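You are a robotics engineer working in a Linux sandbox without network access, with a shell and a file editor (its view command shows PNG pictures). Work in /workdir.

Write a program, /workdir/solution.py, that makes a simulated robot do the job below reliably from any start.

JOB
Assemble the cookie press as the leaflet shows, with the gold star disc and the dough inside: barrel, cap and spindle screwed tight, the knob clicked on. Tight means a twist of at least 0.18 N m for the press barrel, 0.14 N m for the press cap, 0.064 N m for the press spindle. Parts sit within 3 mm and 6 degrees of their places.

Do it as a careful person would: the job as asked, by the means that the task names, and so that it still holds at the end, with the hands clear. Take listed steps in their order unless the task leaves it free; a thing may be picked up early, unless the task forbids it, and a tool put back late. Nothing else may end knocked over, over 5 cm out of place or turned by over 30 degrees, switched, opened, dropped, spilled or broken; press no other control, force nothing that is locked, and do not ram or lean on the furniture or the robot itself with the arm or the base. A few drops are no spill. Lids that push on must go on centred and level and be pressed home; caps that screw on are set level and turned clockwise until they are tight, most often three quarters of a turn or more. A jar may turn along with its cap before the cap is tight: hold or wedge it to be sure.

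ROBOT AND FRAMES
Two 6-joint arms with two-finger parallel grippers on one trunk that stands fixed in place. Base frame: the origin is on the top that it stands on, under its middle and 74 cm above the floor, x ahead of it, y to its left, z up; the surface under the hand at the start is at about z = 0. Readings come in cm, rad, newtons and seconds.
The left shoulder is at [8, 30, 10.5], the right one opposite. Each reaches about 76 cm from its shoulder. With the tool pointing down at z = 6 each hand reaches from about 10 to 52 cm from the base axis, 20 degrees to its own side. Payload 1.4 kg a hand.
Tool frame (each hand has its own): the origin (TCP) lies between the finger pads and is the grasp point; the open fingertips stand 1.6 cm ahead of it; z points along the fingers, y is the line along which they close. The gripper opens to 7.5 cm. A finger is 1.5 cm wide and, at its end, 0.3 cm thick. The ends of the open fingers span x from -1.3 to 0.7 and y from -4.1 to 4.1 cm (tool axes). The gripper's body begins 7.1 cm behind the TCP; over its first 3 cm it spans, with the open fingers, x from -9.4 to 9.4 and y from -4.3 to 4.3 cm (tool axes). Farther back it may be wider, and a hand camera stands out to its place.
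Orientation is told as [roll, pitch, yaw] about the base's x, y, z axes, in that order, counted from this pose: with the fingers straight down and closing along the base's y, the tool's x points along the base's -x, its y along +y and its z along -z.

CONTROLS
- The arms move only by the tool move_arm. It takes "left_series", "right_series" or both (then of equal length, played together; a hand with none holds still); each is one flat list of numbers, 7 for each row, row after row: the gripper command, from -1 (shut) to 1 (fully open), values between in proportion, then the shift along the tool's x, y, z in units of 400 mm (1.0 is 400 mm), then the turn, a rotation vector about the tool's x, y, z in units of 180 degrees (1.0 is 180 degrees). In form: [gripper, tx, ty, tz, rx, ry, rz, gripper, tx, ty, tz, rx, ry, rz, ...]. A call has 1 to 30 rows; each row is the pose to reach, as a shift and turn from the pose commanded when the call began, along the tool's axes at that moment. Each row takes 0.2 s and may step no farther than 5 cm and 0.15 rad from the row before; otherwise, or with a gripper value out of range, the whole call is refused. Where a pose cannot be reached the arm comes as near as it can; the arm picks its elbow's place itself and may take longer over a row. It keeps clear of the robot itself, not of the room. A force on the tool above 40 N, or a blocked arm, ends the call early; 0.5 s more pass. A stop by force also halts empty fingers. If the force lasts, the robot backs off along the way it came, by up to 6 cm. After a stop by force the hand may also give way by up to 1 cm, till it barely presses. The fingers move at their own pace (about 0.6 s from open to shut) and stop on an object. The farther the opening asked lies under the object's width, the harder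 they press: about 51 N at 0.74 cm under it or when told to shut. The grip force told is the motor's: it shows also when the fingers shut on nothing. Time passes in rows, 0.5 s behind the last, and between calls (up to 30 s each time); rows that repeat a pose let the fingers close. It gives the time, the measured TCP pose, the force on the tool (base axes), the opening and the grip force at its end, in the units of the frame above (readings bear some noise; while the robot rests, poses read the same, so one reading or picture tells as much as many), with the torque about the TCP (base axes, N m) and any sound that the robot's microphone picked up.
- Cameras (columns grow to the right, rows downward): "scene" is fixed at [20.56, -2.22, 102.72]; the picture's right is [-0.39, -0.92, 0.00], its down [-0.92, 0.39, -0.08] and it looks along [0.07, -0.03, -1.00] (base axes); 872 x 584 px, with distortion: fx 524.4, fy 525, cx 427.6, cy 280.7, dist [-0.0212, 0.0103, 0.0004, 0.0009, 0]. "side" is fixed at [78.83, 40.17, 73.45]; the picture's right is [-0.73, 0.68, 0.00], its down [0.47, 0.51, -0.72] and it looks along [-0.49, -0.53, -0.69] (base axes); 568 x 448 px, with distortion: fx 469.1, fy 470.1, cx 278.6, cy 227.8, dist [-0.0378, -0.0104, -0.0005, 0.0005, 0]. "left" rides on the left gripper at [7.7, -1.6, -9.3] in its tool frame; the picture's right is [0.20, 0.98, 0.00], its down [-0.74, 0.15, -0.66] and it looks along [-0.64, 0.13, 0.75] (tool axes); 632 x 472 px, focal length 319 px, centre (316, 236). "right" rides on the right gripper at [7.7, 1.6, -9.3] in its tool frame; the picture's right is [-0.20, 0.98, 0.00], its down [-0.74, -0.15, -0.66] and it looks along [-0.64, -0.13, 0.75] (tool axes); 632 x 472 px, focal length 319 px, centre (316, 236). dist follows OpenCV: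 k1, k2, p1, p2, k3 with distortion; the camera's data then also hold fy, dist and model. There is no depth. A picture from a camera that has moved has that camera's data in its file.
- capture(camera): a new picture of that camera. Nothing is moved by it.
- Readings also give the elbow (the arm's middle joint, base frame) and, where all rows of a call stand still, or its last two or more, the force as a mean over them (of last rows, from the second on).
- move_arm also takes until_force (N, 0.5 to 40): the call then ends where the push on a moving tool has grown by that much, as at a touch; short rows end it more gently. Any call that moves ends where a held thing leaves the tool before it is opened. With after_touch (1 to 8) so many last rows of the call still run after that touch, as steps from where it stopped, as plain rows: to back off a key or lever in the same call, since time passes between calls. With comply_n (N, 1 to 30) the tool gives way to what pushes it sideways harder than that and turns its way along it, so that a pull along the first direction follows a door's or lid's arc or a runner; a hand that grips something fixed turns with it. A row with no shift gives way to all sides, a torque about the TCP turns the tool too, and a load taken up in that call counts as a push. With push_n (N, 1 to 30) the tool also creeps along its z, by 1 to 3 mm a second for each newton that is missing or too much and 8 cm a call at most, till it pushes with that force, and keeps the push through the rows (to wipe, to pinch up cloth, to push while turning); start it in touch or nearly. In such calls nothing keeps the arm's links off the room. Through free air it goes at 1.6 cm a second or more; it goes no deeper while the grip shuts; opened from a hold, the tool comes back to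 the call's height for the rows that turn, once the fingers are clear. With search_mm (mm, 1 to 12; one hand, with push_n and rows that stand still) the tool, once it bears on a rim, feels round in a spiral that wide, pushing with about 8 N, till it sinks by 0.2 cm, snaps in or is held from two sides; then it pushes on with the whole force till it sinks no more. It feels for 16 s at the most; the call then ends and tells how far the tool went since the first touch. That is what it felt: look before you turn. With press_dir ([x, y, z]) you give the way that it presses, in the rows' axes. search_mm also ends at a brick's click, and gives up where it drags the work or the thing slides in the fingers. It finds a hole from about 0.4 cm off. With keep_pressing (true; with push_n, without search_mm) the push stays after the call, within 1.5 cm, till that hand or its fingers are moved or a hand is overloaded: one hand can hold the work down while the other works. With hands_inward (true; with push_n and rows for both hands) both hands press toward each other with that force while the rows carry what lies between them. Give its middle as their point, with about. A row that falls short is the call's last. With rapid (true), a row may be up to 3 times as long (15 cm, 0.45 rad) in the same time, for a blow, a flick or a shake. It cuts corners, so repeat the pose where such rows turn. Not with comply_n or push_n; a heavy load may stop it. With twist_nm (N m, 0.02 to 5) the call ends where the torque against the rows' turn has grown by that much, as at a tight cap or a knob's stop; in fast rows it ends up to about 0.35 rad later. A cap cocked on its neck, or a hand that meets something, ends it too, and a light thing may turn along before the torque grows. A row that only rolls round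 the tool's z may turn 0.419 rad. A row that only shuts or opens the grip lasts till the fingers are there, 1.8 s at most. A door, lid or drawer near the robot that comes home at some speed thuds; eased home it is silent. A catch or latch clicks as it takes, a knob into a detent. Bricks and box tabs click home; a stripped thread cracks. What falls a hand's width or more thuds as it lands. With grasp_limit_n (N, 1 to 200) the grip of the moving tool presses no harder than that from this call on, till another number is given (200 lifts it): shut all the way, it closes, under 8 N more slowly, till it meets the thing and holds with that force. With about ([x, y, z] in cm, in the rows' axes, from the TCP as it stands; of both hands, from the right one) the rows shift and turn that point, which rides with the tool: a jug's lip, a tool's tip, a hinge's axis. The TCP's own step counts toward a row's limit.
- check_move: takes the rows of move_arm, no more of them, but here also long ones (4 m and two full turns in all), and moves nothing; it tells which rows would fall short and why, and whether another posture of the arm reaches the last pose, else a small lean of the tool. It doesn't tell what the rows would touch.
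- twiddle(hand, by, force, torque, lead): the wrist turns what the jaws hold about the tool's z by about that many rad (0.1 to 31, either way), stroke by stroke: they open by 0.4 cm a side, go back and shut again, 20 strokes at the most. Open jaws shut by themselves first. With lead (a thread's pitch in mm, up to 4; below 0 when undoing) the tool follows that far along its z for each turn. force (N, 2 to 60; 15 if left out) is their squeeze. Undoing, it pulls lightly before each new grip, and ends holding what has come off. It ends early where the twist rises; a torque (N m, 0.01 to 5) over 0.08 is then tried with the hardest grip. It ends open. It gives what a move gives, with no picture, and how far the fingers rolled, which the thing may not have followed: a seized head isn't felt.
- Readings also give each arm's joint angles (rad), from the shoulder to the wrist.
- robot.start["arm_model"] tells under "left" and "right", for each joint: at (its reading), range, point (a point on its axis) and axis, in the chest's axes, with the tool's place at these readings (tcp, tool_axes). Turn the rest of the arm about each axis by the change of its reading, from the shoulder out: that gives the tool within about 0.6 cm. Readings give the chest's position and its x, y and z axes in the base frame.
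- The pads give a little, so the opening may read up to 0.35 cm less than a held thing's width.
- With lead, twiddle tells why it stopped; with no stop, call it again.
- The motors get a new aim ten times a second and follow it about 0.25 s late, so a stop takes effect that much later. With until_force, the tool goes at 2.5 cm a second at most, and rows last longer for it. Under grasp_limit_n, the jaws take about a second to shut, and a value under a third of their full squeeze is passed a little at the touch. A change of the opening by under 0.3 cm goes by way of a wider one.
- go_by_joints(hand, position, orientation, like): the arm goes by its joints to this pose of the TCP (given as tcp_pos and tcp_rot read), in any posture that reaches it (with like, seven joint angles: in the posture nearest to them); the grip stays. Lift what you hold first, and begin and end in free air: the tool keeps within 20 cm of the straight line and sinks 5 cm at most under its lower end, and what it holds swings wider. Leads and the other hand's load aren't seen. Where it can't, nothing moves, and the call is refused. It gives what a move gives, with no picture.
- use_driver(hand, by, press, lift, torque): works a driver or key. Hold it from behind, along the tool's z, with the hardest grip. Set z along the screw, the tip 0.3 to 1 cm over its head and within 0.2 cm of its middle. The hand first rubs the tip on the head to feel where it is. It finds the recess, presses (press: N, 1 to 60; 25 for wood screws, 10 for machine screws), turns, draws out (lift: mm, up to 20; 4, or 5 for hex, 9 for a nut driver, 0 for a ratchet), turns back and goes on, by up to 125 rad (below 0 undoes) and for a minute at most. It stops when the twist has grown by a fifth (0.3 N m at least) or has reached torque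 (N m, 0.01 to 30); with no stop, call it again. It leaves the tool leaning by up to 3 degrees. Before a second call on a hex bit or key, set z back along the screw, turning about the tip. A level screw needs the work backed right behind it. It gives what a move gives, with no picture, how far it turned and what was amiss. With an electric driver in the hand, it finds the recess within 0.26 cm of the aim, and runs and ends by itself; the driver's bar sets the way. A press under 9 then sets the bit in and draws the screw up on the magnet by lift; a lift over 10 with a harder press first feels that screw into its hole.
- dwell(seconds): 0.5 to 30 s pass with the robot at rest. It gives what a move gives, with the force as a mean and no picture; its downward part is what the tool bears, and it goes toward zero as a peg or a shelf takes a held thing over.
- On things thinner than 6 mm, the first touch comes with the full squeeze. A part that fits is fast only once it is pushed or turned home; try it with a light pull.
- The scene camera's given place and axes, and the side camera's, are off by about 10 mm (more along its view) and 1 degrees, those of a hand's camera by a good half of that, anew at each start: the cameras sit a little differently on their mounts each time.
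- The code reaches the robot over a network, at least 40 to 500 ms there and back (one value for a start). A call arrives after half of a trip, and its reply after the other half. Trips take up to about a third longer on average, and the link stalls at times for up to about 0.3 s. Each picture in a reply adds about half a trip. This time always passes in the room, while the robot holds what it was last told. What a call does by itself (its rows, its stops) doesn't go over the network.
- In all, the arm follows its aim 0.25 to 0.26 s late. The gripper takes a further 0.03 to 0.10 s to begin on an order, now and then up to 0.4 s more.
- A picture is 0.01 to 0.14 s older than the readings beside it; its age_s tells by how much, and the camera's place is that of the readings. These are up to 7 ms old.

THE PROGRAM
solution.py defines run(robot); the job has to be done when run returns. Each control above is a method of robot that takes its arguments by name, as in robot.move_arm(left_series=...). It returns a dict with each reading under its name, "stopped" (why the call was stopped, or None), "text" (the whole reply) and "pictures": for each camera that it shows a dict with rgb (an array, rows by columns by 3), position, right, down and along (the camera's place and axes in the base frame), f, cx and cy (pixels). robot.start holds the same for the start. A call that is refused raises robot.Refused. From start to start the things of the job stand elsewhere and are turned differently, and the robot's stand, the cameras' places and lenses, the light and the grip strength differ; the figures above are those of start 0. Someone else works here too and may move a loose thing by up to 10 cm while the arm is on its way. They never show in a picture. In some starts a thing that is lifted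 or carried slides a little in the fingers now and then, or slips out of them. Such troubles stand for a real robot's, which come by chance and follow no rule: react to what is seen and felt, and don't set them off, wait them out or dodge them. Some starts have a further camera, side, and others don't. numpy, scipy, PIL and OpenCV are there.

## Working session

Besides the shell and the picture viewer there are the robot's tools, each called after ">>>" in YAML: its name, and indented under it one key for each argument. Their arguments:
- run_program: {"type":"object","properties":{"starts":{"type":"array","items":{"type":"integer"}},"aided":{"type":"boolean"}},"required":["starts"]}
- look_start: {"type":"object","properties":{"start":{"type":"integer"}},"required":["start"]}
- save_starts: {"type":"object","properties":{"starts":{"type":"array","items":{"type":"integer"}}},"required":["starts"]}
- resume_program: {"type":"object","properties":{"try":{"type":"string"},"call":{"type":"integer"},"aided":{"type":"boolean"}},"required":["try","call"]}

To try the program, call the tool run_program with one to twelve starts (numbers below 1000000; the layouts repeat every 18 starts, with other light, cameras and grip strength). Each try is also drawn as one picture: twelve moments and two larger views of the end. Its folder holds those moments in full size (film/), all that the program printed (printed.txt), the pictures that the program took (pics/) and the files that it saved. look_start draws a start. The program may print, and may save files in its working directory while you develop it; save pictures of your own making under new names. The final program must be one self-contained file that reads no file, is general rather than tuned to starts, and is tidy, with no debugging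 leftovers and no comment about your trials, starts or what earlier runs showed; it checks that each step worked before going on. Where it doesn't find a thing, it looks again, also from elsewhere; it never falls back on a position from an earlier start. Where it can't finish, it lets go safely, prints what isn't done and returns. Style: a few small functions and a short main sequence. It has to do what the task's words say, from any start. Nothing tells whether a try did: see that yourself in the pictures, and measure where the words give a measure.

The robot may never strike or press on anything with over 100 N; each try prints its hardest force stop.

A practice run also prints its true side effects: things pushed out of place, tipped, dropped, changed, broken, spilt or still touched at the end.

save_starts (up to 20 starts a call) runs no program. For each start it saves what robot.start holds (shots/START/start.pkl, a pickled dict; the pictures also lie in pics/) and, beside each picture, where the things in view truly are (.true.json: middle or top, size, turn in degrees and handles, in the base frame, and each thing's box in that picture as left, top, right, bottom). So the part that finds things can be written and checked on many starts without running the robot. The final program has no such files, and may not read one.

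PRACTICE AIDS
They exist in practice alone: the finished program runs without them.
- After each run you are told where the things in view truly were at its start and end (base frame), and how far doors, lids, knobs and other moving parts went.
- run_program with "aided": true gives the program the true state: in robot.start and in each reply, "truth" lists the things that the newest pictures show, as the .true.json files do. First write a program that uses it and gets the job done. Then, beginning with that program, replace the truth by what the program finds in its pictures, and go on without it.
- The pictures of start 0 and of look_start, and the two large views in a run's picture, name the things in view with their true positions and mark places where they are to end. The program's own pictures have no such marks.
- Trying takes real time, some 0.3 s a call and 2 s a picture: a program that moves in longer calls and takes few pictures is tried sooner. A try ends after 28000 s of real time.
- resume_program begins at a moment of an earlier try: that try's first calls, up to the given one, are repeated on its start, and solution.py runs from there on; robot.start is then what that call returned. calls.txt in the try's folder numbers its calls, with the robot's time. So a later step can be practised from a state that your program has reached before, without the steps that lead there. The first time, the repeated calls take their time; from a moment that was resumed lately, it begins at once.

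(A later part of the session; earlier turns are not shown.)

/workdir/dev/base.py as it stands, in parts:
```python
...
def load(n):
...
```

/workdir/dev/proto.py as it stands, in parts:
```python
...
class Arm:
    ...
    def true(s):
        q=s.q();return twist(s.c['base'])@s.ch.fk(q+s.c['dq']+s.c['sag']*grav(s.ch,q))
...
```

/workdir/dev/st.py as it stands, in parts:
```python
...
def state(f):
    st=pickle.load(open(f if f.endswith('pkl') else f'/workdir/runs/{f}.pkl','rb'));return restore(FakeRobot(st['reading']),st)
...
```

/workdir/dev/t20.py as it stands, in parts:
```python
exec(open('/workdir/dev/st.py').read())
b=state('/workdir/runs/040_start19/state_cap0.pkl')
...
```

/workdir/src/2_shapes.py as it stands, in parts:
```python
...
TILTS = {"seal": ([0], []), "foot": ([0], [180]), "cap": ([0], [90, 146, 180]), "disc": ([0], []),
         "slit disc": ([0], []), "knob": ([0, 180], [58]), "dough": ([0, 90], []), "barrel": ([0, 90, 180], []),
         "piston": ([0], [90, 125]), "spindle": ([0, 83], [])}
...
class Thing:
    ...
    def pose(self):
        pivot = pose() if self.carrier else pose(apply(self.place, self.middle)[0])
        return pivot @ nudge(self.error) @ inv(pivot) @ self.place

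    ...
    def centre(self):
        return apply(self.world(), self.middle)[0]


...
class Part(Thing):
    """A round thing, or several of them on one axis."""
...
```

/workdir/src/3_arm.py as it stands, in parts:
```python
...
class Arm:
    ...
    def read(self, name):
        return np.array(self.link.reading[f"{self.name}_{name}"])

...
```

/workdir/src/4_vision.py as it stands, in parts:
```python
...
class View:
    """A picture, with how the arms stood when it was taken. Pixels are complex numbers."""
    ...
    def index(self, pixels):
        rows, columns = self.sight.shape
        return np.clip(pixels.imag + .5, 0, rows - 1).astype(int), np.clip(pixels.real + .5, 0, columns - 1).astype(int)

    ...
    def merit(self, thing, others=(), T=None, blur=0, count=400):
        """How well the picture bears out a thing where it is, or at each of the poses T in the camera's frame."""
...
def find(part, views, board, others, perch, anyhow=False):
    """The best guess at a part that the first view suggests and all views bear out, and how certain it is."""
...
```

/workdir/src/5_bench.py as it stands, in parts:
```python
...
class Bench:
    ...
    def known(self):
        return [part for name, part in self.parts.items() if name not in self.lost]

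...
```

```bash
cd /workdir && cat src/7_press.py; cat dev/build.py
```

```text
# ---------------------------------------------------------------- building the press

# In the leaflet's order: the heights of a part's underside in the press where it is let go, and where it belongs.
LEVELS = {"disc": (4.5, 1.2), "seal": (4.5, 1.57), "barrel": (2.9, 2), "dough": (7.5, 1.58), "piston": (11.95, 9.6),
          "cap": (12.75, 11.85), "spindle": (14.7, 13.1), "knob": (21.1, 20.5)}
TWISTS = {"barrel": .45, "cap": .35, "spindle": .18}  # well over what counts as tight
PITCHES = {"barrel": .3, "cap": .3, "spindle": .4}
FOOT_HOLD = Grasp(2.4, .8, 6, (70, 75, 80))
SITTING = np.array([.15, .15, .4, .05, .05, .01])


def offset(part, press):
    """How far a part's underside is off the press's axis, at which level it is, and how far it tilts."""
    T = inv(press.world()) @ part.world()
    return norm(T[:2, 3]), T[2, 3], np.arccos(min(T[2, 2], 1))


def look_at_press(bench, part):
    """Views of the top of the press, from both hands where there is room."""
    press = bench.parts["foot"]
    mouth = apply(press.pose(), (press.height + .5) * Z)[0]
    for arm in bench.arms:
        if arm.parked():
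            with contextlib.suppress(Trouble):
                bench.watch(arm, mouth, 1.2 if bench.other(arm).parked() else .5, (part, press))
    views = bench.look(*(arm for arm in bench.arms if not arm.parked()))
    for view in views:
        view.doubt *= 1 if view.camera is part.carrier else 5
    return views


def measure(bench, part):
    """Looks at a part that is held over the press, and gives its offset."""
    press, views = bench.parts["foot"], look_at_press(bench, part)
    press.put(bench.upright(press), STILL)
    if bench.refit(views, part, press) < .18:
        raise Trouble(f"I don't see the {part.name} at the press")
    note('measure', np.array(offset(part, press)))  # DEV
    truth(bench, 'foot', part.name)  # DEV
    return offset(part, press)


def bring(bench, part, goal):
    """Carries a part over the goal, standing it up first where it needs another grip."""
    for _ in range(3):
        if (reached := carry(bench, part, [goal, *havens(bench, part)])) is goal:
            return
        set_down(bench, part, reached)
        bench.take_stock()
        bench.whim += .5
    raise Trouble(f"I can't bring the {part.name} to the press")


def insert(bench, part):
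    """Fetches a part, lines it up over the press and lowers it in. A thin one is left to drop from the mouth."""
    press, level = bench.parts["foot"], LEVELS[part.name][0]
    bring(bench, part, Goal(press.pose() @ along(Z, level), press.height + 1.4 - level))
    arm, entry = part.carrier, max(level, press.height - .6)

    def tool(height):
        return press.pose() @ along(Z, height) @ inv(part.pose())

    measure(bench, part)
    for attempt in range(7):
        fingertips = apply(inv(part.pose()), FINGER * [1, 0, 1])[:, 2].min()
        arm.settle(tool(press.height + max(.45, .3 - fingertips * (level > press.height))), .08)
        off, seen, tilt = measure(bench, part)
        if (off < .08 + .02 * attempt or off < .25 and seen < press.height) and tilt < .05 + .02 * attempt:
            if level > press.height:
                return
            lower(arm, tool(entry), 1)
            off, seen, _ = measure(bench, part)
            if seen < entry + .25 and (off < (.15 if part.name == "cap" else .3) or level < entry):
                return lower(arm, tool(level), 0) if level < entry else None
            arm.glide(along(Z, .8) @ arm.tcp(), .2)
    raise Trouble(f"the {part.name} does not go in")


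def check_seat(bench, name, level):
    """Looks whether the part sits in the press, about at this level. If so, it counts as a piece of the press."""
    part, press = bench.parts.setdefault(name, Part(name)), bench.parts["foot"]
    bench.lost.add(name)
    press.add(name, level)
    try:
        views = look_at_press(bench, part)
        bench.park()
        views += bench.look(bench.fixed[0])
        bench.refit(views, press)
    finally:
        press.remove(name)
    part.put(press.pose() @ along(Z, level), SITTING)
    adjust(views, [part, press])
    off, seen, tilt = offset(part, press)
    note('seat', name, np.array([off, seen, tilt]), np.array([view.merit(part, [press]) for view in views]))  # DEV
    truth(bench, 'foot', part.name)  # DEV
    if max(view.merit(part, [press]) for view in views) < {"disc": .9, "seal": .6, "dough": .2}.get(name, .3):
        raise Trouble(f"I don't see the {name} in the press")
    start, seat = LEVELS[name]
    if off > .45 or tilt > .1 or not seat - .35 < seen < (start if name in TWISTS else seat) + .35:
        raise Trouble(f"the {name} does not sit right")
    bench.lost.remove(name)
    del bench.parts[name]
    press.add(name, level if abs(seen - level) < .35 else seen)


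def plan_stroke(bench, press, name):
    """The arm, and the longest run of tool poses round a piece of the press that it can follow."""
    grasp, plans = GRASPS[name][0], []
    for arm, lean in itertools.product(bench.arms, range(0, 70, 10)):
        tool = along(Z, press.levels[name]) @ tools(grasp, lean)
        cost = grasp_costs(bench, arm, press, press.pose(), tool, grasp.width, [bench.other(arm)])
        good = np.tile((cost < 3) & (arm.solve(press.pose() @ tool)[:, 3] < HIGHEST[3] - .1), 2)
        for first in np.flatnonzero(good[:len(tool)]):
            if (count := np.argmin(np.r_[good[first:], False])) > 4:
                plans.append(Plan(lean / 8 - count, arm, grasp, np.roll(tool, -first, 0)[:count]))
    if not plans:
        raise Trouble(f"there is no room to work at the {name}")
    return cheapest(plans)


def stroke(bench, press, plan, steps, push, **stop):
    """Grips anew and turns by up to so many of the plan's steps, pushing along the press. Tells if it got through."""
    arm, axis = plan.arm, -press.pose()[:3, 2]
    arm.grip(gape(plan.grasp.width))
    reached = norm(unpose(inv(arm.tcp()) @ press.pose() @ plan.tool)[:, 3:], axis=1).argmin()
    arm.move(arm.rows(press.pose() @ plan.tool[reached::-1]))
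    bench.refit(bench.look(arm), press)
    arm.settle(press.pose() @ plan.tool[0], .2)
    arm.grip(0, 200 if stop else 40)
    if not -.45 < arm.read("width") - plan.grasp.width < .2:
        raise Trouble("the fingers missed the part to be turned")
    angles = np.arange(0, np.pi / 18 * min(steps, len(plan.tool) - 1), .025 if stop else .087)
    poses = press.pose() @ about(Z, -angles) @ plan.tool[0]
    arm.move(arm.rows(poses[[0, 0, 0]], np.outer([.3, .6, 1], push * axis)))
    through = arm.play(arm.rows(poses, push * axis, hum=0 if stop else 1.3), **stop)
    if not through and "torque grew" not in bench.link.reading["text"]:
        raise Trouble("the turning hand was stopped")
    note('stroke', -arm.read("wrist_torque") @ axis, 'F', arm.read("wrist_force"), 'off', arm.tcp()[:3, 3] - poses[-1, :3, 3], 'turned', norm(unpose(inv(poses[0]) @ arm.tcp())[3:]), 'w', arm.read("width"))  # DEV
    arm.move(arm.rows(arm.tcp()[None]))
    truth(bench, 'foot', *list(press.levels)[-2:])  # DEV
    return through


def run_down(bench, name):
    """Screws a piece down its thread, pushing so that the press stays put on the table."""
    press, seat = bench.parts["foot"], LEVELS[name][1]
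    plan = plan_stroke(bench, press, name)
    close_on(bench, press, plan._replace(tool=plan.tool[0]), 20)
    first, sink = press.levels[name], PITCHES[name] / len(AROUND)
    steps = round((first - seat) / sink) + 1
    for done in range(0, steps, len(plan.tool) - 1):
        press.add(name, first - done * sink)
        stroke(bench, press, plan._replace(tool=along(Z, -done * sink) @ plan.tool), steps - done, 12)
    let_go(plan.arm)


def plan_tightening(bench, press, name):
    """A hold on the foot for one hand, a short stroke for the other, and the moves that tip the press on its edge.

    Standing upright, it leaves no room for both hands."""
    grasp, plans = GRASPS[name][0], [(NO_PLAN, None, None)]
    tool = along(Z, LEVELS[name][1]) @ np.array([tools(grasp, lean) for lean in (0, 10, 20, 30)])
    holds = np.concatenate([tools(FOOT_HOLD, lean) for lean in FOOT_HOLD.leans])
    runs = (np.arange(len(AROUND))[:, None] + np.arange(7)) % len(AROUND)
    for (arm, helper), angle in itertools.product(itertools.permutations(bench.arms), (.26, .38)):
        away = unit((press.pose() - helper.foot)[:3, 3] * [1, 1, 0])
        edge = press.pose()[:3, 3] + press.radius * away
        tip = pose(edge, np.outer(np.linspace(0, angle, 8), np.cross(Z, away))) @ pose(-edge)
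        tipped = tip[-1] @ press.pose()
        holding = grasp_costs(bench, helper, press, tipped, holds, FOOT_HOLD.width, [arm]) + angle * press.height / 3
        upright = bench.cost(arm, press.pose() @ tool, gape(grasp.width), (press, helper))
        for i in best(holding, 24)[::2]:
            with helper.supposed_at(tipped @ holds[i]):
                cost = np.maximum(upright, bench.cost(arm, tipped @ tool, gape(grasp.width), [press]))
            cost = holding[i] + cost[:, runs].max(2) + norm(tool[..., :2, 2], axis=2)
            lean, first = np.unravel_index(cost.argmin(), cost.shape)
            plans.append((Plan(cost.min(), helper, FOOT_HOLD, holds[i]), Plan(0, arm, grasp, tool[lean, runs[first]]), tip))
    return min(plans, key=lambda plan: plan[0].cost)


def tighten(bench, name):
    """One hand holds the press while the other turns a piece till it is tight."""
    press = bench.parts["foot"]
    hold, plan, tip = plan_tightening(bench, press, name)
    if not hold.arm:
        raise Trouble("there is no room for both hands at the press")
    close_on(bench, press, plan._replace(tool=plan.tool[0]), 30)
    plan.arm.move(plan.arm.rows(tip @ plan.arm.tcp(), -1.5 * Z))
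    press.put(tip[-1] @ press.pose(), LOOSE / 5)
    try:
        close_on(bench, press, hold, 200)
        if all(stroke(bench, press, plan, 6, 2, twist_nm=TWISTS[name]) for _ in range(12)):
            raise Trouble(f"the {name} does not get tight")
    finally:
        plan.arm.grip(0, 30)
        if hold.arm.opening == 0:
            let_go(hold.arm)
        bench.travel(hold.arm, PARK)
        plan.arm.move(plan.arm.rows(inv(tip) @ plan.arm.tcp(), -1.5 * Z))
        press.put(inv(tip[-1]) @ press.pose(), STILL)
        let_go(plan.arm)


def press_down(arm):
    """Presses down what the hand holds, ever harder, till it is heard to snap on."""
    T = arm.tcp()
    for force in 7, 13, 20:
        if "snap" not in arm.link.heard:
            arm.move(arm.rows(np.array([T] * 6), -force * Z))
            note('press', force, arm.read('wrist_force'), arm.tcp()[:3, 3] - T[:3, 3])  # DEV
    arm.glide(arm.tcp())


def click_on(bench):
    """Takes a fresh grip on the knob, which has righted itself on the spindle, and presses it on."""
    press = bench.parts["foot"]
    plan = plan_stroke(bench, press, "knob")
    close_on(bench, press, plan._replace(tool=RNG.choice(plan.tool[2:-2])), SQUEEZE["knob"])
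    press_down(plan.arm)
    let_go(plan.arm)
    bench.park()
    if "snap" not in bench.link.heard:
        raise Trouble("I did not hear the knob click on")


def mount(bench, name):
    """Adds a part to the press, or goes on with that from where it got to."""
    press, (start, seat) = bench.parts["foot"], LEVELS[name]
    press.put(bench.upright(press), STILL)
    if name not in press.levels:
        part = bench.parts[name]
        if part.carrier or name not in bench.lost and offset(part, press)[0] > 2:
            bench.link.heard = ""
            insert(bench, part)
            if name == "knob":
                press_down(part.carrier)
            let_go(part.carrier)
        check_seat(bench, name, start if name in TWISTS else seat)
    if name in TWISTS and press.levels[name] > seat:
        save(bench, name + '_on')  # DEV
        run_down(bench, name)
        check_seat(bench, name, seat)
    if press.levels[name] > seat:
        raise Trouble(f"the {name} is not all the way down")
    if name in TWISTS:
        save(bench, name + '_down')  # DEV
        tighten(bench, name)
    if name == "knob" and "snap" not in bench.link.heard:
        click_on(bench)


def persist(bench, name):
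    """Does the step for this part, taking stock first, and anew after each mishap. Tells whether it worked."""
    for attempt in range(7):
        bench.whim = .1 + .6 * attempt
        try:
            free_hands(bench)
            bench.take_stock()
            save(bench, name + str(attempt))  # DEV
            if "foot" in bench.lost:
                raise Trouble("I can't find the foot ring")
            put_handy(bench, bench.parts["foot"]) if name == "foot" else mount(bench, name)
            return True
        except Trouble as trouble:
            print(f"At the {name}: {trouble}.")
            note('TROUBLE', name, trouble)  # DEV
    return False


def give_up(bench):
    """Puts down what is held, and gets the hands clear."""
    with contextlib.suppress(Trouble):
        free_hands(bench)
        bench.park()
        for part in [arm.held for arm in bench.arms if arm.held]:
            put_handy(bench, part)
    with contextlib.suppress(Trouble):
        bench.park()


def run(robot):
    bench, steps = Bench(robot), ["foot", *LEVELS]
    try:
        bench.survey()
    except Trouble as trouble:
        return print(f"Nothing is done: {trouble}.")
    while steps and persist(bench, steps[0]):
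        steps.pop(0)
    if steps:
        give_up(bench)
    print("Not done: " + ", ".join(steps) if steps else "The cookie press is assembled.")
"""build.py main.py [state.pkl]: dev solution with hooks (+ stored surveys, or a state to resume from); build.py final"""
import re,glob,sys,pickle,zlib,base64,numpy as np
src=''.join(open(f).read() for f in sorted(glob.glob('/workdir/src/[0-9]*.py')))
if sys.argv[1]=='final':out=''.join(l for l in src.splitlines(True) if '# DEV' not in l)
else:
    S={}
    if len(sys.argv)>2 and sys.argv[2]!='fresh':S['resume']=pickle.load(open(sys.argv[2],'rb'));print('resume at call',S['resume']['n'])
    elif len(sys.argv)==2:
        for f in sorted(glob.glob('/workdir/runs/*/state_survey.pkl')):
            st=pickle.load(open(f,'rb'))
            for d in st['arms']:d.pop('spread',0)
            S[tuple(np.round(st['fixed'][0]['place'][:3,3],1))]=st
    out=src.replace('def run(robot)','def real_run(robot)')+open('/workdir/dev/hooks.py').read()+open(sys.argv[1]).read()+f"\nFIRST={(re.findall('state_([a-z]+)',sys.argv[-1]) or ['foot'])[0]!r}\nSTATES={base64.b64encode(zlib.compress(pickle.dumps(S)))!r}\n"
compile(out,'solution.py','exec');open('/workdir/solution.py','w').write(out)
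```

```bash
cd /workdir && ls runs | tail -30; ls runs/041_start41 | head -40; cat dev/hooks.py dev/m6.py; cat dev/st.py; cat dev/base.py; cat dev/n.sh; cat dev/sum.py
```

```text
037_start18
037_start20
037_start21
037_start22
037_start23
037_start24
037_start25
037_start28
038_start18
038_start20
038_start21
038_start23
039_start20
039_start23
040_start19
040_start27
040_start29
040_start30
040_start31
040_start32
040_start33
040_start34
041_start36
041_start37
041_start39
041_start41
041_start43
041_start44
041_start49
041_start71
calls.txt
case_0071_foot.pkl
case_0077_foot.pkl
case_0081_foot.pkl
case_0088_foot.pkl
case_0101_disc.pkl
case_0107_disc.pkl
case_0112_disc.pkl
case_0118_disc.pkl
case_0126_disc.pkl
case_0134_disc.pkl
case_0139_disc.pkl
case_0144_disc.pkl
case_0150_disc.pkl
case_0157_disc.pkl
case_0168_foot.pkl
film
film.png
fit_0071_foot.jpg
fit_0077_foot.jpg
fit_0081_foot.jpg
fit_0088_foot.jpg
fit_0101_disc.jpg
fit_0107_disc.jpg
fit_0112_disc.jpg
fit_0118_disc.jpg
fit_0126_disc.jpg
fit_0134_disc.jpg
fit_0139_disc.jpg
fit_0144_disc.jpg
fit_0150_disc.jpg
fit_0157_disc.jpg
fit_0168_foot.jpg
log.pkl
notes.txt
pics
printed.txt
solution.py
state_disc0.pkl
state_foot0.pkl


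# ---------------------------------------------------------------- DEV hooks
import pickle,time,sys,traceback,zlib,base64
np.set_printoptions(precision=2,suppress=True,linewidth=220)
import resource
DEV={'t0':time.time(),'n':0,'pic':0,'log':[],'truth':{}}
def note(*a,level=1):
    s=' '.join(f'{x:.2f}' if isinstance(x,(float,np.floating)) else str(x) for x in a)
    with open('notes.txt','a') as f:f.write(f"{'  '*(level-1)}[{DEV['n']} {time.time()-DEV['t0']:.0f}s] {s}\n")
NAMES={'press foot ring':'foot','star disc':'disc','sealing ring':'seal','dough roll':'dough','press piston':'piston','press barrel':'barrel','press cap':'cap','press spindle':'spindle','press knob':'knob','slit disc':'slit disc'}
_do=Link.do
def do(self,control,**k):
    _do(self,control,**k);DEV['n']+=1;r=self.reading
    DEV['log'].append((DEV['n'],control,k,{a:b for a,b in r.items() if a!='pictures'}))
    odd={a[:60]:str(v)[:140] for a,v in r.items() if v and not a.startswith(('left_','right_','chest','truth','text','pict','clock','stopped ')) and 'allow a turn' not in a}
    if odd:note('ODD',odd)
Link.do=do
_look=Bench.look
def look(self,*c):
    v=_look(self,*c);DEV['n']+=len(c)
    for x in v:x.reading={a:b for a,b in self.link.reading.items() if a!='pictures'}
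    return v
Bench.look=look
def truth(bench,*names):
    r=bench.link.robot.capture(camera='scene');DEV['n']+=1
    t={NAMES.get(x['name']):x for x in r.get('truth',[])}
    DEV['truth']=t;note('TRUE',*[f"{n} {t[n]['centre']} t{t[n]['tilt']} y{t[n]['yaw']:.0f};" for n in names if n in t])
def crop(v,t,things=(),size=300):
    T=v.sees(t.carrier)@t.pose();m=apply(T,t.middle);c=v.pixels(m)[0];r=(t.size+1.2)*v.lens['f']/m[0,2]*norm(m)/m[0,2];k=size/2/r
    im=cv2.warpAffine(v.lens['rgb'][...,::-1].copy(),np.array([[k,0,size/2-k*c.real],[0,k,size/2-k*c.imag]]),(size,size),flags=cv2.INTER_CUBIC)
    for x,col in zip(things,((0,255,0),(255,255,0),(255,0,255))):
        U=v.pixels(apply(v.sees(x.carrier)@x.pose(),v.looks(x,things)[0]))
        for u in (U[v.free(x,v.index(U))]-c)*k:
            if abs(u)<size:cv2.circle(im,(round(u.real+size/2),round(u.imag+size/2)),1,col,-1)
    return im
_refit=Bench.refit
def refit(self,views,*parts,**k):
    hand=views[0].camera in self.arms
    if hand:pickle.dump((dump(self),dumpviews(views),[pv(p) for p in parts],k),open(f"case_{DEV['n']:04d}_{parts[0].name}.pkl",'wb'))
    b=[p.pose() for p in parts];m=_refit(self,views,*parts,**k)
    note('refit',m,*[f'{p.name} {(p.pose()-T)[:3,3]} ax {(p.pose()-T)[:3,2]}' for p,T in zip(parts,b)],level=1 if hand or m<.45 else 2)
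    if hand:cv2.imwrite(f"fit_{DEV['n']:04d}_{parts[0].name}.jpg",np.hstack([crop(v,parts[0],parts) for v in views]))
    return m
Bench.refit=refit
_close=close_on
def close_on(bench,part,plan,force):
    note('close_on',part.name,plan.arm.name,plan.cost,'lean',np.degrees(np.arctan2(-plan.tool[2,0],-plan.tool[2,2])),'h',plan.grasp.height,part.centre())
    try:_close(bench,part,plan,force)
    finally:note(' width',plan.arm.read('width'),'miss',(inv(part.world()@plan.tool)@plan.arm.tcp())[:3,3],'bias',plan.arm.bias*1000)
def pv(p):return {**vars(p),'carrier':p.carrier and p.carrier.name}
def dump(bench):
    return {'n':DEV['n'],'reading':{a:b for a,b in bench.link.reading.items() if a!='pictures'},'lost':bench.lost,'board':vars(bench.board),'fixed':[vars(c) for c in bench.fixed],
        'arms':[{**vars(a),'link':None,'held':a.held and a.held.name} for a in bench.arms],'parts':{k:pv(p) for k,p in bench.parts.items()}}
def dumpviews(views):return [(v.camera.name,{**v.lens,'rgb':cv2.imencode('.png',v.lens['rgb'])[1]},v.reading,v.doubt) for v in views]
def save(bench,tag):
    bench.link.do('dwell',seconds=.5);pickle.dump(dump(bench),open(f'state_{tag}.pkl','wb'));note('SAVED',tag)
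def restore(robot,st):
    b=Bench.__new__(Bench);b.link=Link(robot);mk=lambda C,d:(lambda o:(vars(o).update(d),o)[1])(C.__new__(C))
    b.board=mk(Board,st['board']);b.fixed=[mk(Thing,d) for d in st['fixed']];b.arms=[mk(Arm,d) for d in st['arms']];b.parts={k:mk(Part,d) for k,d in st['parts'].items()};b.lost=set(st['lost'])
    b.fittings=[Part(name,b.board.pose()@pose([x,y,BOARD[2]])) for name,x,y in FITTINGS]
    for a in b.arms:a.link=b.link;a.supposed=None;a.held=a.held and b.parts[a.held]
    for k,p in b.parts.items():
        p.carrier=p.carrier and b.arms[p.carrier=='left']
        if not hasattr(p,'levels'):
            p.levels={k:0};left=len(p.faces)-len(PROFILES[k])
            for m in LEVELS if k=='foot' else ():
                if left>0:p.levels[m]=LEVELS[m][1];left-=len(PROFILES[m])
        p.add(k,0)
    if 'left_width' not in robot.start:b.link.reading=st['reading']
    return b
def begin(robot):
    """Bench after the survey: from a stored state where there is one."""
    S=pickle.loads(zlib.decompress(base64.b64decode(STATES)))
    if 'resume' in S:DEV['n']=S['resume']['n'];return restore(robot,S['resume'])
    key=tuple(np.round(robot.start['pictures']['scene']['position'],1))
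    if key in S:
        b=restore(robot,S[key])
        for arm in b.arms:
            arm.aim=arm.joints();arm.renew_aim();x,y,_=chain(arm.aim)[-1][:3,3]
            arm.move(route([arm.aim,*joint_angles(pose([(x,y,14),(x,y,18)],[0*Y,-.2*Y])@DOWN),PARK]))
    else:b=Bench(robot);b.survey()
    save(b,'survey');return b
def run(robot):
    try:main(robot)
    except Exception:s=traceback.format_exc();note(s);print(s[-120:])
    finally:pickle.dump(DEV['log'],open('log.pkl','wb'));print('took',round(time.time()-DEV['t0']),'cpu',round(time.process_time()),'MB',resource.getrusage(0).ru_maxrss//1000)
def main(robot):
    b=begin(robot);steps=['foot',*LEVELS];steps=steps[steps.index(FIRST):]
    while steps and persist(b,steps[0]):steps.pop(0)
    if steps:give_up(b)
    truth(b,*TILTS);print('left:',steps)
exec(open('/workdir/dev/base.py').read())
_h=open('/workdir/dev/hooks.py').read();exec(_h[_h.index('def restore'):_h.index('def begin')])
def state(f):
    st=pickle.load(open(f if f.endswith('pkl') else f'/workdir/runs/{f}.pkl','rb'));return restore(FakeRobot(st['reading']),st)
def mkviews(b,vs):
    keep=b.link.reading;views=[]
    for c,lens,r,d in vs:
        b.link.reading=r;v=View({**lens,'rgb':cv2.imdecode(lens['rgb'],1)},next(x for x in b.arms+b.fixed if x.name==c),b.arms);v.doubt=d;views.append(v)
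    b.link.reading=keep;return views
def case(f):
    st,vs,ps,k=pickle.load(open(f,'rb'));b=restore(FakeRobot(st['reading']),st);parts=[b.parts[p['name']] for p in ps]
    for p,d in zip(parts,ps):p.put(d['place'],d['doubt'],d['carrier'] and b.arms[d['carrier']=='left']);p.error=d['error']
    return b,mkviews(b,vs),parts,k
import pickle,glob,time,sys
for _f in sorted(glob.glob('/workdir/src/[0-9]*.py')):exec(compile(open(_f).read(),_f,'exec'))
np.set_printoptions(precision=2,suppress=True,linewidth=220);cv2.setNumThreads(1)
MO={'left':pose([7.75,-1.6,-9.31],[-.5995,-.488,1.3025]),'right':pose([7.75,1.6,-9.31],[-.515,-.633,1.690])}
NAMES={'press foot ring':'foot','star disc':'disc','sealing ring':'seal','dough roll':'dough','press piston':'piston','press barrel':'barrel','press cap':'cap','press spindle':'spindle','press knob':'knob','slit disc':'slit disc'}
def truth_poses(tr):
    o={}
    for t in tr:
        if t['name'] in NAMES:
            a,y=np.radians([t['tilt'],t['yaw']-90]);n=NAMES[t['name']]
            o[n]=pose(t['centre'])@about(Z,y)@about(Y,a)@along(Z,-Part(n).height/2)
        elif 'board' in t['name']:o['board']=pose([*t['centre'][:2],0])@about(Z,np.radians(t['yaw']+90))
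    return o
class FakeRobot:
    def __init__(s,start):s.start=start
def load(n):
    st,L=pickle.load(open(f'/workdir/runs/020_start{n}/log.pkl','rb'));r=Link(FakeRobot(st));arms={s:Arm(r,s) for s in('right','left')};views=[];tr=[];cams=dict(arms)
    for c,reading,cap in L:
        p=cap['pictures'][c];tr+=cap['truth'];reading=dict(reading)
        if c in arms:
            arms[c].mount=MO[c];T=told_pose(p)@inv(MO[c])@DOWN;reading[c+'_tcp_pos']=T[:3,3];reading[c+'_tcp_rot']=Rotation.from_matrix(T[:3,:3]).as_euler('xyz')
        else:cams[c]=Thing(told_pose(p),np.array([1,1,1.5,.017,.017,.017]))
        r.reading=reading
        cams[c].wood=np.array([150,110,75],'f4')
        views.append(View(p,cams[c],list(arms.values())))
    return cams,views,truth_poses(tr)
def overlay(view,things,k=1):
    im=cv2.resize(view.lens['rgb'][...,::-1]*(.6+.4*view.free[...,None]),None,fx=k,fy=k,interpolation=cv2.INTER_CUBIC).clip(0,255).astype('u1')
    for t in things:
        if isinstance(t,Fingers) and t.carrier is not view.camera:continue
        for u in view.pixels(apply(view.sees(t.carrier)@t.pose(),view.looks(t,things)[0])):
            if abs(u)<3000:cv2.circle(im,(int((u.real+.5)*k),int((u.imag+.5)*k)),int(k>1.5),(0,255,0),-1)
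    return im
def sheet(ims,cols,scale=1,f='/workdir/v/m.png'):
    h=max(i.shape[0] for i in ims);w=max(i.shape[1] for i in ims);ims=[np.pad(i,((0,h-i.shape[0]),(0,w-i.shape[1]),(0,0))) for i in ims];ims+=[0*ims[0]]*(-len(ims)%cols)
    cv2.imwrite(f,cv2.resize(np.vstack([np.hstack(ims[i:i+cols]) for i in range(0,len(ims),cols)]),None,fx=scale,fy=scale,interpolation=cv2.INTER_AREA))
STARTS=[18,19,21,23,24,25,26,28,29,30,31,34]
def loadcal(n):
    cams,views,tp=load(n)
    for k,(e,w) in pickle.load(open(f'/workdir/dev/cal/cal{n}.pkl','rb'))[0].items():cams[k].error,cams[k].wood=e,w
    return cams,views,{k:board_at(T) if k=='board' else Part(k,T,RESTING*.05) for k,T in tp.items()}
def crop(v,t,things=(),size=260,dots=True):
    T=v.sees(t.carrier)@t.pose();m=apply(T,t.middle);c=v.pixels(m)[0];r=1.25*t.size*v.lens['f']/m[0,2]*norm(m)/m[0,2];k=size/2/r
    im=cv2.warpAffine(v.lens['rgb'][...,::-1].copy(),np.array([[k,0,size/2-k*c.real],[0,k,size/2-k*c.imag]]),(size,size),flags=cv2.INTER_CUBIC)
    if dots:
        for x in {t,*things}:
            if isinstance(x,Part):
                for u in (v.pixels(apply(v.sees(x.carrier)@x.pose(),v.looks(x,things)[0]))-c)*k:
                    if abs(u)<size:cv2.circle(im,(round(u.real+size/2),round(u.imag+size/2)),1,(0,255,0),-1)
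    return im
def board_at(T):
    b=Board();b.put(T,RESTING*.05);return b
def note(*a,**k):pass
def replay(run):
    """(n,control,args,reading,side,aims,q) for each call"""
    aim={};out=[]
    for n,c,k,r in pickle.load(open(f'/workdir/runs/{run}/log.pkl','rb')):
        l=Link(FakeRobot(r));side=k.get('hand') or next((s for s in('right','left') if s+'_series' in k),None);rows=None
        if side is None:side=out[-1][4] if out else 'right'
        a=Arm(l,side)
        if c=='go_by_joints':aim[side]=inv(a.foot)@pose(k['position'],Rotation.from_euler('xyz',k['orientation']).as_rotvec())@DOWN
        if c=='move_arm' and side in aim:
            T=aim[side]@nudge(np.reshape(k[side+'_series'],(-1,7))[:,1:]*np.repeat([40,np.pi],3));aim[side]=T[-1];rows=joint_angles(T)
        out.append((n,c,k,r,side,rows if rows is not None else joint_angles(aim[side])[None] if side in aim else a.joints()[None],a.joints()))
        if r['stopped']:aim[side]=chain(a.joints())[-1]
    return out
#!/bin/bash
# n.sh run [pattern]: condensed notes
grep -v -E "^  " /workdir/runs/$1/notes.txt | grep -E "${2:-TROUBLE|SAVED|seat|TRUE|stroke|press |ODD|STALLED|close_on|measure|Error}" | sed 's/\] ax \[[^]]*\]/]/g;s/  */ /g' | cut -c1-${3:-170}
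import re,sys
for run in sys.argv[1:]:
    out=[];t=open(run+'/notes.txt').read()
    for name,body in re.findall(r'SAVED (\w+)\n(.*?)(?=SAVED|\Z)',t,re.S):
        s='';m=len(re.findall(r'\] measure',body))
        if m:s+=f' m{m}'
        for c in re.findall(r'cocked (\S+)',body):s+=f' c{float(c):.0f}'
        for c in re.findall(r'seat \w+ \[.*?\] \[(.*?)\]',body):s+=f' s{max(map(float,c.split())):.2f}'
        if name.endswith('down'):s+=' T'+','.join(re.findall(r'stroke (\S+)',body))
        if 'snap' in body:s+=' snap'+re.findall(r'\] press (\d+)',body)[-1]
        if 'TROUBLE' in body:s+=' !!'
        if s:out.append(name[:3]+s)
    print(run[-11:],' |'.join(out).replace('0.','.'))
```

```bash
cd /workdir && sh dev/n.sh 041_start41 'seek|learn|TROUBLE' 150 | head -40; ls runs/041_start41/pics | head -30; cat dev/reh.py; df -h /workdir | tail -1
```

```text
[59 398s] seek seal 1.35 [37.39 11.42 2.85] [-0. 0. 1.]
[59 404s] seek foot 1.16 [35.11 2.73 2.94] [-0.01 0. 1. ]
[59 407s] seek cap 1.35 [ 34.31 -16.3 2.74] [-0. 0. 1.]
[59 409s] seek disc 1.15 [29.36 12.98 2.78] [0. 0. 1.]
[59 414s] seek slit disc 1.26 [29.42 21.02 2.78] [0. 0. 1.]
[59 418s] seek knob 1.44 [ 17.79 -35.79 1.43] [ 0. 0. -1.]
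[59 448s] seek dough 1.16 [ 19.81 -17.07 1.84] [ 1. -0.01 -0. ]
[59 499s] seek barrel 0.77 [ 62.12 -14.57 3.66] [ 0.49 -0.87 -0. ]
[59 503s] seek piston 1.10 [ 44.89 -33.6 2.76] [-0. 0. 1.]
[59 533s] seek spindle 0.95 [ 37.2 -33.02 2.2 ] [0.04 0.99 0.12]
[59 543s] learned 18 [0.66 0.64 0.52 0.6 0.66 0.71 0.62 0.66 0.64 0.64 0.62 0.66 0.58 0.71 0.71 0.72 0.69 0.78]
[190 944s] seek foot 0.47 [ 21.58 -10.23 2.9 ] [-0. -0. -1.]
[198 964s] seek foot 0.41 [ 21.37 -10.24 2.9 ] [-0. -0. -1.]
[198 969s] seek foot 0.43 [ 20.98 -10.49 2.69] [-0.38 0.29 -0.88]
[198 973s] seek foot 0.39 [ 21.93 -10.15 2.89] [-0. -0. -1.]
[198 979s] seek foot 0.09 [29.13 13.05 1.7 ] [-0. -0. -1.]
[198 990s] seek foot 0.14 [22.96 -1.56 1.7 ] [-0. 0. 1.]
[198 1000s] seek foot 0.13 [21.98 -8.14 1.7 ] [0. 0. 1.]
[198 1004s] seek foot 0.27 [20.85 -8.94 1.73] [-0.09 0.46 -0.88]
[198 1009s] seek foot 0.25 [20.83 -9.04 1.82] [-0.44 -0.1 -0.89]
[199 1033s] TROUBLE seal I can't find the foot ring
[219 1063s] seek foot 0.47 [ 21.63 -10.25 2.9 ] [-0. -0. -1.]
[227 1080s] seek foot 0.39 [ 21.21 -10.09 2.9 ] [-0. -0. -1.]
[227 1084s] seek foot 0.48 [ 21.23 -10.48 2.72] [-0.2 0.38 -0.91]
[227 1092s] seek foot 0.37 [ 21.74 -10.11 2.89] [-0. -0. -1.]
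[227 1099s] seek foot 0.09 [29.33 12.98 1.7 ] [-0. -0. -1.]
[227 1109s] seek foot 0.12 [22.38 -2.14 1.7 ] [-0. 0. -1.]
[227 1118s] seek foot 0.14 [21.86 -8.72 1.7 ] [-0. -0. 1.]
[227 1123s] seek foot 0.27 [21.13 -9.22 1.97] [-0.37 -0.02 -0.93]
[227 1129s] seek foot 0.25 [21.07 -9.05 1.95] [-0.32 0.02 -0.95]
[228 1140s] TROUBLE seal I can't find the foot ring
[248 1169s] seek foot 0.49 [ 21.56 -10.17 2.9 ] [-0. -0. -1.]
[256 1185s] seek foot 0.42 [ 21.61 -10.18 2.9 ] [ 0. -0. -1.]
[256 1188s] seek foot 0.46 [ 21.37 -10.4 2.56] [-0.15 0.36 -0.92]
[256 1193s] seek foot 0.39 [ 21.73 -10.15 2.89] [-0. -0. -1.]
[256 1201s] seek foot 0.09 [29.22 13.05 1.7 ] [-0. -0. -1.]
[256 1210s] seek foot 0.16 [22.15 -2.36 1.71] [-0. 0. 1.]
[256 1215s] seek foot 0.09 [22.19 -7.2 2.91] [0. 0. 1.]
[256 1218s] seek foot 0.43 [ 21.42 -10.31 2.9 ] [-0. -0. -1.]
[256 1222s] seek foot 0.16 [22.14 -2.5 1.71] [-0. 0. 1.]
000_left.json
000_left.png
000_right.json
000_right.png
000_scene.json
000_scene.png
000_side.json
000_side.png
007_scene.json
007_scene.png
008_side.json
008_side.png
012_right.json
012_right.png
015_right.json
015_right.png
019_right.json
019_right.png
023_right.json
023_right.png
027_right.json
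027_right.png
032_right.json
032_right.png
036_right.json
036_right.png
039_right.json
039_right.png
044_left.json
044_left.png
"""kinematic rehearsal: reh.py layouts..."""
exec(open('/workdir/dev/base.py').read())
import json,traceback
OUT=[]
def note(*a,**k):
    if a[0] in('TROUBLE',):OUT.append('!! '+str(a[2]))
def truth(*a):pass
def save(*a):pass
def stalled(*a):return False
class Fake:
    class Refused(Exception):pass
    def __init__(s):
        s.T={n:chain(PARK)[-1] for n in('left','right')};s.w={'left':7.5,'right':7.5};s.thing={'left':0,'right':0};s.start=s.r()
    def r(s,**k):
        o={'pictures':{},'stopped':None,'text':'click','heard':'snap',**k}
        for n,T in s.T.items():
            T=pose([6,30 if n=='left' else -30,0])@T@DOWN
            o.update({n+'_tcp_pos':T[:3,3],n+'_tcp_rot':Rotation.from_matrix(T[:3,:3]).as_euler('xyz'),n+'_width':s.w[n],n+'_wrist_force':np.zeros(3),n+'_wrist_torque':np.zeros(3)})
        return o
    def dwell(s,**k):return s.r()
    def go_by_joints(s,**k):return s.r()
    def move_arm(s,twist_nm=None,**k):
        n='left' if 'left_series' in k else 'right';row=np.reshape(k[n+'_series'],(-1,7))[-1]
        s.T[n]=s.T[n]@nudge(row[1:]*np.repeat([40,np.pi],3));o=(row[0]+1)*3.75;s.w[n]=o if o>.01 else s.thing[n]
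        return s.r(stopped='x',text='torque grew') if twist_nm else s.r()
class V:camera=0;doubt=1;paint=lambda *a:0;shows=lambda s,p:0;merit=lambda *a:1
adjust=lambda *a,**k:0;STIFFNESS=STIFFNESS*1000
Bench.look=lambda s,*c:[V(),V()]
Bench.refit=lambda s,*a:1
_close=close_on
def close_on(bench,part,plan,force):
    bench.link.robot.thing[plan.arm.name]=plan.grasp.width-.1
    OUT.append(f"{'H' if part.carrier else ''}{plan.arm.name[0]}{np.degrees(np.arctan2(-plan.tool[2,0],-plan.tool[2,2])):.0f}/{plan.cost:.1f}");_close(bench,part,plan,force)
_w=Bench.watch
def watch(s,*a):
    try:_w(s,*a);d=norm((a[0].tcp()@a[0].eye())[:3,3]-a[1]);OUT.extend([f'w{d:.0f}']*int(d>30))
    except Trouble:OUT.append('NOWATCH');raise
Bench.watch=watch
def bench_of(n):
    b=Bench(Fake());b.fixed=[0]
    for a in b.arms:a.mount=MO[a.name];a.bias*=0
    tp=truth_poses([t for f in glob.glob(f'/workdir/shots/{n}/pics/*.true.json') for t in json.load(open(f))['things']])
    b.board.put(tp.pop('board'),STILL);b.parts={k:Part(k,T,RESTING) for k,T in tp.items()};b.lost=set()
    b.fittings=[Part(name,b.board.pose()@pose([x,y,BOARD[2]])) for name,x,y in FITTINGS]
    return b
if __name__=='__main__':
  for n in map(int,sys.argv[1:]):
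    b=bench_of(n);t=time.time();OUT.clear()
    for name in ['foot',*LEVELS]:
        OUT.append('|'+name[:4])
        try:ok=name in b.parts and persist(b,name)
        except Exception:OUT.append(traceback.format_exc()[-400:]);break
        if name=='foot':OUT.append(str(b.parts['foot'].pose()[:2,3].round()))
        elif not ok:
            b.parts.pop(name,0);b.parts['foot'].add(name,LEVELS[name][1])
            for a in b.arms:a.held=None
    print('L',n,f'{time.time()-t:.0f}s',*OUT,flush=True)
/dev/vda        252G  7.9G   74G  10% /
```

```bash
cd /workdir && cat >> dev/st.py <<'EOF'
import json,os
def surveyed(run):
    """calibrated bench and survey views of a run"""
    b=state(f'{run}/state_survey');keep=b.link.reading;log=pickle.load(open(f'/workdir/runs/{run}/log.pkl','rb'))
    dw=[r for n,c,k,r in log if c=='dwell'][:17];fs=[f for f in sorted(glob.glob(f'/workdir/runs/{run}/pics/*.png')) if '/000_' not in f][:16+len(b.fixed)]
    views=[]
    for f,r in zip(fs,dw[:1]*(len(b.fixed)-1)+dw):
        lens=json.load(open(f[:-3]+'json'));lens['rgb']=cv2.imread(f)[...,::-1].copy();b.link.reading=r
        views.append(View(lens,next(x for x in b.arms+b.fixed if x.name==f[:-4].split('_')[-1]),b.arms))
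    b.link.reading=keep;return b,views
EOF
cat > dev/t30.py <<'EOF'
exec(open('/workdir/dev/st.py').read())
b,views=surveyed(sys.argv[1]);name=sys.argv[2]
b.lost=set(list(TILTS)[list(TILTS).index(name):])
t=time.time();m,g=find(Part(name),views,b.board,b.known(),0)
for m,g in find.ranked:print(round(m,2),g.centre(),g.pose()[:3,2],np.array([v.merit(g,b.known()) for v in views]))
print(time.time()-t,b.board.pose()[:3,3])
EOF
python3 dev/t30.py 041_start41 barrel; cat runs/041_start41/pics/007_scene.json
```

```text
0 [0.  0.  5.5] [0. 0. 1.] [0.1  0.06 0.   0.   0.   0.   0.   0.   0.   0.   0.   0.   0.   0.   0.   0.   0.   0.  ]
0.29 [ 60.41 -14.86   5.5 ] [-0. -0.  1.] [ 0.9  -0.1   0.3  -0.06  0.    0.17  0.07  0.    0.    0.    0.12 -0.17  0.22  0.   -0.01  0.    0.21  0.25]
0.19 [ 59.85 -13.79   6.7 ] [-0.  0.  1.] [ 0.87 -0.05 -0.06 -0.1  -0.    0.   -0.04  0.    0.    0.   -0.09 -0.07  0.36  0.   -0.02  0.    0.32 -0.07]
0.31 [ 60.63 -14.59   5.44] [-0.09 -0.02  1.  ] [ 1.   -0.1   0.27  0.09  0.    0.25  0.06  0.    0.    0.    0.23 -0.07  0.34  0.   -0.02  0.    0.2   0.28]
0.17 [ 59.52 -14.19   5.55] [ 0.27 -0.06  0.96] [ 0.77 -0.13  0.12 -0.23 -0.    0.03 -0.05  0.    0.    0.    0.17 -0.01  0.26  0.    0.01  0.    0.25  0.19]
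0.57 [ 62.67 -14.76   2.48] [ 0.34 -0.94 -0.  ] [ 0.74 -0.07  0.5   0.53  0.    0.28 -0.04  0.    0.    0.    0.55  0.64  0.41  0.    0.    0.    0.39  0.5 ]
0.67 [ 62.07 -14.86   3.67] [ 0.43 -0.9  -0.  ] [ 0.72 -0.11  0.81  0.82  0.    0.07 -0.04  0.    0.    0.    0.6   0.23  0.51  0.   -0.01  0.    0.5   0.48]
0.71 [ 62.51 -14.63   3.38] [ 0.38 -0.92 -0.08] [ 0.89 -0.11  0.73  0.78  0.    0.25 -0.02  0.    0.    0.    0.65  0.74  0.71  0.   -0.    0.    0.68  0.76]
0.61 [ 62.19 -14.27   4.15] [ 0.4  -0.83 -0.4 ] [ 1.   -0.15  0.74  0.93  0.02  0.16 -0.    0.    0.    0.    0.55  0.64  0.56  0.    0.02  0.    0.61  0.16]
0.11 [14.86  0.11  5.5 ] [0. 0. 1.] [ 0.13 -0.12 -0.12 -0.01  0.    0.    0.    0.49  0.    0.   -0.03  0.01 -0.    0.    0.    0.27  0.    0.02]
1.04 [18.61 -0.14  2.42] [-1.    0.02 -0.  ] [0.85 0.76 1.23 1.02 0.14 0.3  0.11 1.25 0.   0.11 1.01 0.78 0.25 0.32 0.1  1.12 0.13 0.26]
9.485666036605835 [41.92 -2.14 -0.  ]
{"position": [9.8, 16.41, 97.25], "right": [-0.6424, -0.7664, 0.0], "down": [-0.7105, 0.5956, -0.3748], "along": [0.2872, -0.2407, -0.9271], "f": 752.8, "cx": 427.6, "cy": 280.7, "fy": 753.6, "dist": [-0.0212, 0.0103, 0.0004, 0.0009, 0], "model": "radial", "age_s": 0.068}
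```

View /workdir/runs/041_start41/pics/007_scene.png

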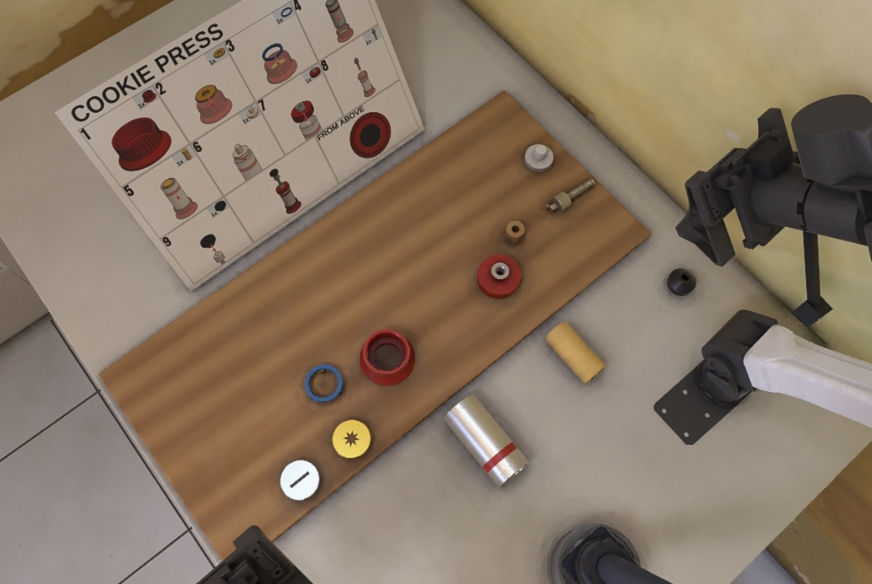

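```bash
cd /workdir && python3 - <<'EOF'
import json,glob,numpy as np
for n in range(18):
    T={t['name']:t for f in glob.glob(f'shots/{n}/pics/*.true.json') for t in json.load(open(f))['things']}
    b=[t for k,t in T.items() if 'board' in k][0];l=[t for k,t in T.items() if 'leaf' in k]
    y=np.radians(b['yaw']+90);R=np.array([[np.cos(y),np.sin(y)],[-np.sin(y),np.cos(y)]])
    xs=[ (R@(np.array(t['centre'][:2])-b['centre'][:2])).round(1) for k,t in T.items() if k.startswith(('press','dough','star','seal','slit'))]
    print(n,b['centre'],[( (R@(np.array(t['centre'][:2])-b['centre'][:2])).round(1),t['centre'][2],t['size'],t.get('tilt')) for t in l],np.min(xs,0),np.max(xs,0))
print(T.keys())
EOF
cat dev/sub.py; ls -d runs/*/state_survey.pkl | wc -l; grep -l "seek seal" runs/*/notes.txt | wc -l
```

```text
0 [43.0, -1.8, 2.1] [(array([28. , -2.5]), 13.3, [42.0, 19.3, 26.5], 0)] [-20.9 -23.3] [ 4.3 23. ]
1 [37.9, -1.6, 2.1] [(array([28.1, -0.7]), 13.3, [42.0, 19.3, 26.5], 0)] [-20.9 -34.8] [ 6. 23.]
2 [43.0, -1.8, 2.1] [(array([28., -1.]), 13.3, [42.0, 19.3, 26.5], 0)] [-22.2 -33.6] [ 2.8 24. ]
3 [43.0, -1.8, 2.1] [(array([27.4, -1.8]), 13.3, [42.0, 19.3, 26.5], 0)] [-24.7 -33.6] [-4.5 23. ]
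4 [43.0, -1.8, 2.1] [(array([27.9, -8.3]), 13.3, [42.0, 19.3, 26.5], 0)] [-21.8 -34.7] [ 6.4 23. ]
5 [43.0, -1.8, 2.1] [(array([28., -1.]), 13.3, [42.0, 19.3, 26.5], 0)] [-23.8 -33.8] [ 3.2 23. ]
6 [43.0, -1.8, 2.1] [(array([28., -1.]), 13.3, [42.0, 19.3, 26.5], 0)] [-21.1 -35.3] [ 1.8 23. ]
7 [43.0, -1.8, 2.1] [(array([28.3, -3.1]), 13.3, [42.0, 19.3, 26.5], 0)] [-19.3 -29. ] [ 6.2 23.4]
8 [48.0, -1.8, 2.1] [(array([28., -1.]), 13.3, [42.0, 19.3, 26.5], 0)] [-21.4 -27.5] [ 1.8 30.6]
9 [42.2, -1.3, 2.1] [(array([27.9, -3.2]), 13.3, [42.0, 19.3, 26.5], 0)] [-19.3 -32.3] [ 6.1 23. ]
10 [43.0, -1.8, 2.1] [(array([28., -1.]), 13.3, [42.0, 19.3, 26.5], 0)] [-19.2 -37.2] [ 4.9 29.2]
11 [48.0, -1.8, 2.1] [(array([28.2, -2.1]), 13.3, [42.0, 19.3, 26.5], 0)] [-20.3 -35.5] [ 0.9 23. ]
12 [43.0, -1.8, 2.1] [(array([28.2, -2.9]), 13.3, [42.0, 19.3, 26.5], 0)] [-21.1 -35.2] [ 3.9 23.7]
13 [38.0, -1.8, 2.1] [(array([27.6, -1.9]), 13.3, [42.0, 19.3, 26.5], 0)] [-22.2 -35.7] [ 3.6 23. ]
14 [43.0, -1.8, 2.1] [(array([28.3, -0.6]), 13.3, [42.0, 19.3, 26.5], 0)] [-22.3 -29.1] [ 1.6 23. ]
15 [43.0, -1.8, 2.1] [(array([28., -1.]), 13.3, [42.0, 19.3, 26.5], 0)] [-22.  -31.1] [ 5.5 24.5]
16 [48.0, -1.8, 2.1] [(array([28., -4.]), 13.3, [42.0, 19.3, 26.5], 0)] [-15.3 -35.9] [ 3.6 28.4]
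17 [43.0, -1.8, 2.1] [(array([28., -1.]), 13.3, [42.0, 19.3, 26.5], 0)] [-22.4 -35.2] [ 4.1 23. ]
dict_keys(['press foot ring', 'star disc', 'sealing ring', 'dough roll', 'press piston', 'press barrel', 'press cap', 'press spindle', 'press knob', 'slit disc', 'cookie press board', 'leaflet'])
def sub(p,*pairs):
    import glob
    p=glob.glob(f'/workdir/src/{p}*.py')[0] if isinstance(p,int) else p;s=open(p).read()
    for a,b in zip(pairs[::2],pairs[1::2]):
        assert a in s,a
        s=s.replace(a,b)
    open(p,'w').write(s)
def between(p,a,b,new):
    import glob
    p=glob.glob(f'/workdir/src/{p}*.py')[0] if isinstance(p,int) else p;s=open(p).read()
    i=s.index(a);j=s.index(b,i) if b else len(s)
    open(p,'w').write(s[:i]+new+s[j:])
def anysub(*pairs):
    import glob
    for a,b in zip(pairs[::2],pairs[1::2]):
        fs=[f for f in glob.glob('/workdir/src/[0-9]*.py') if a in open(f).read()]
        assert len(fs)==1,(a,fs)
        sub(fs[0],a,b)
59
49
```

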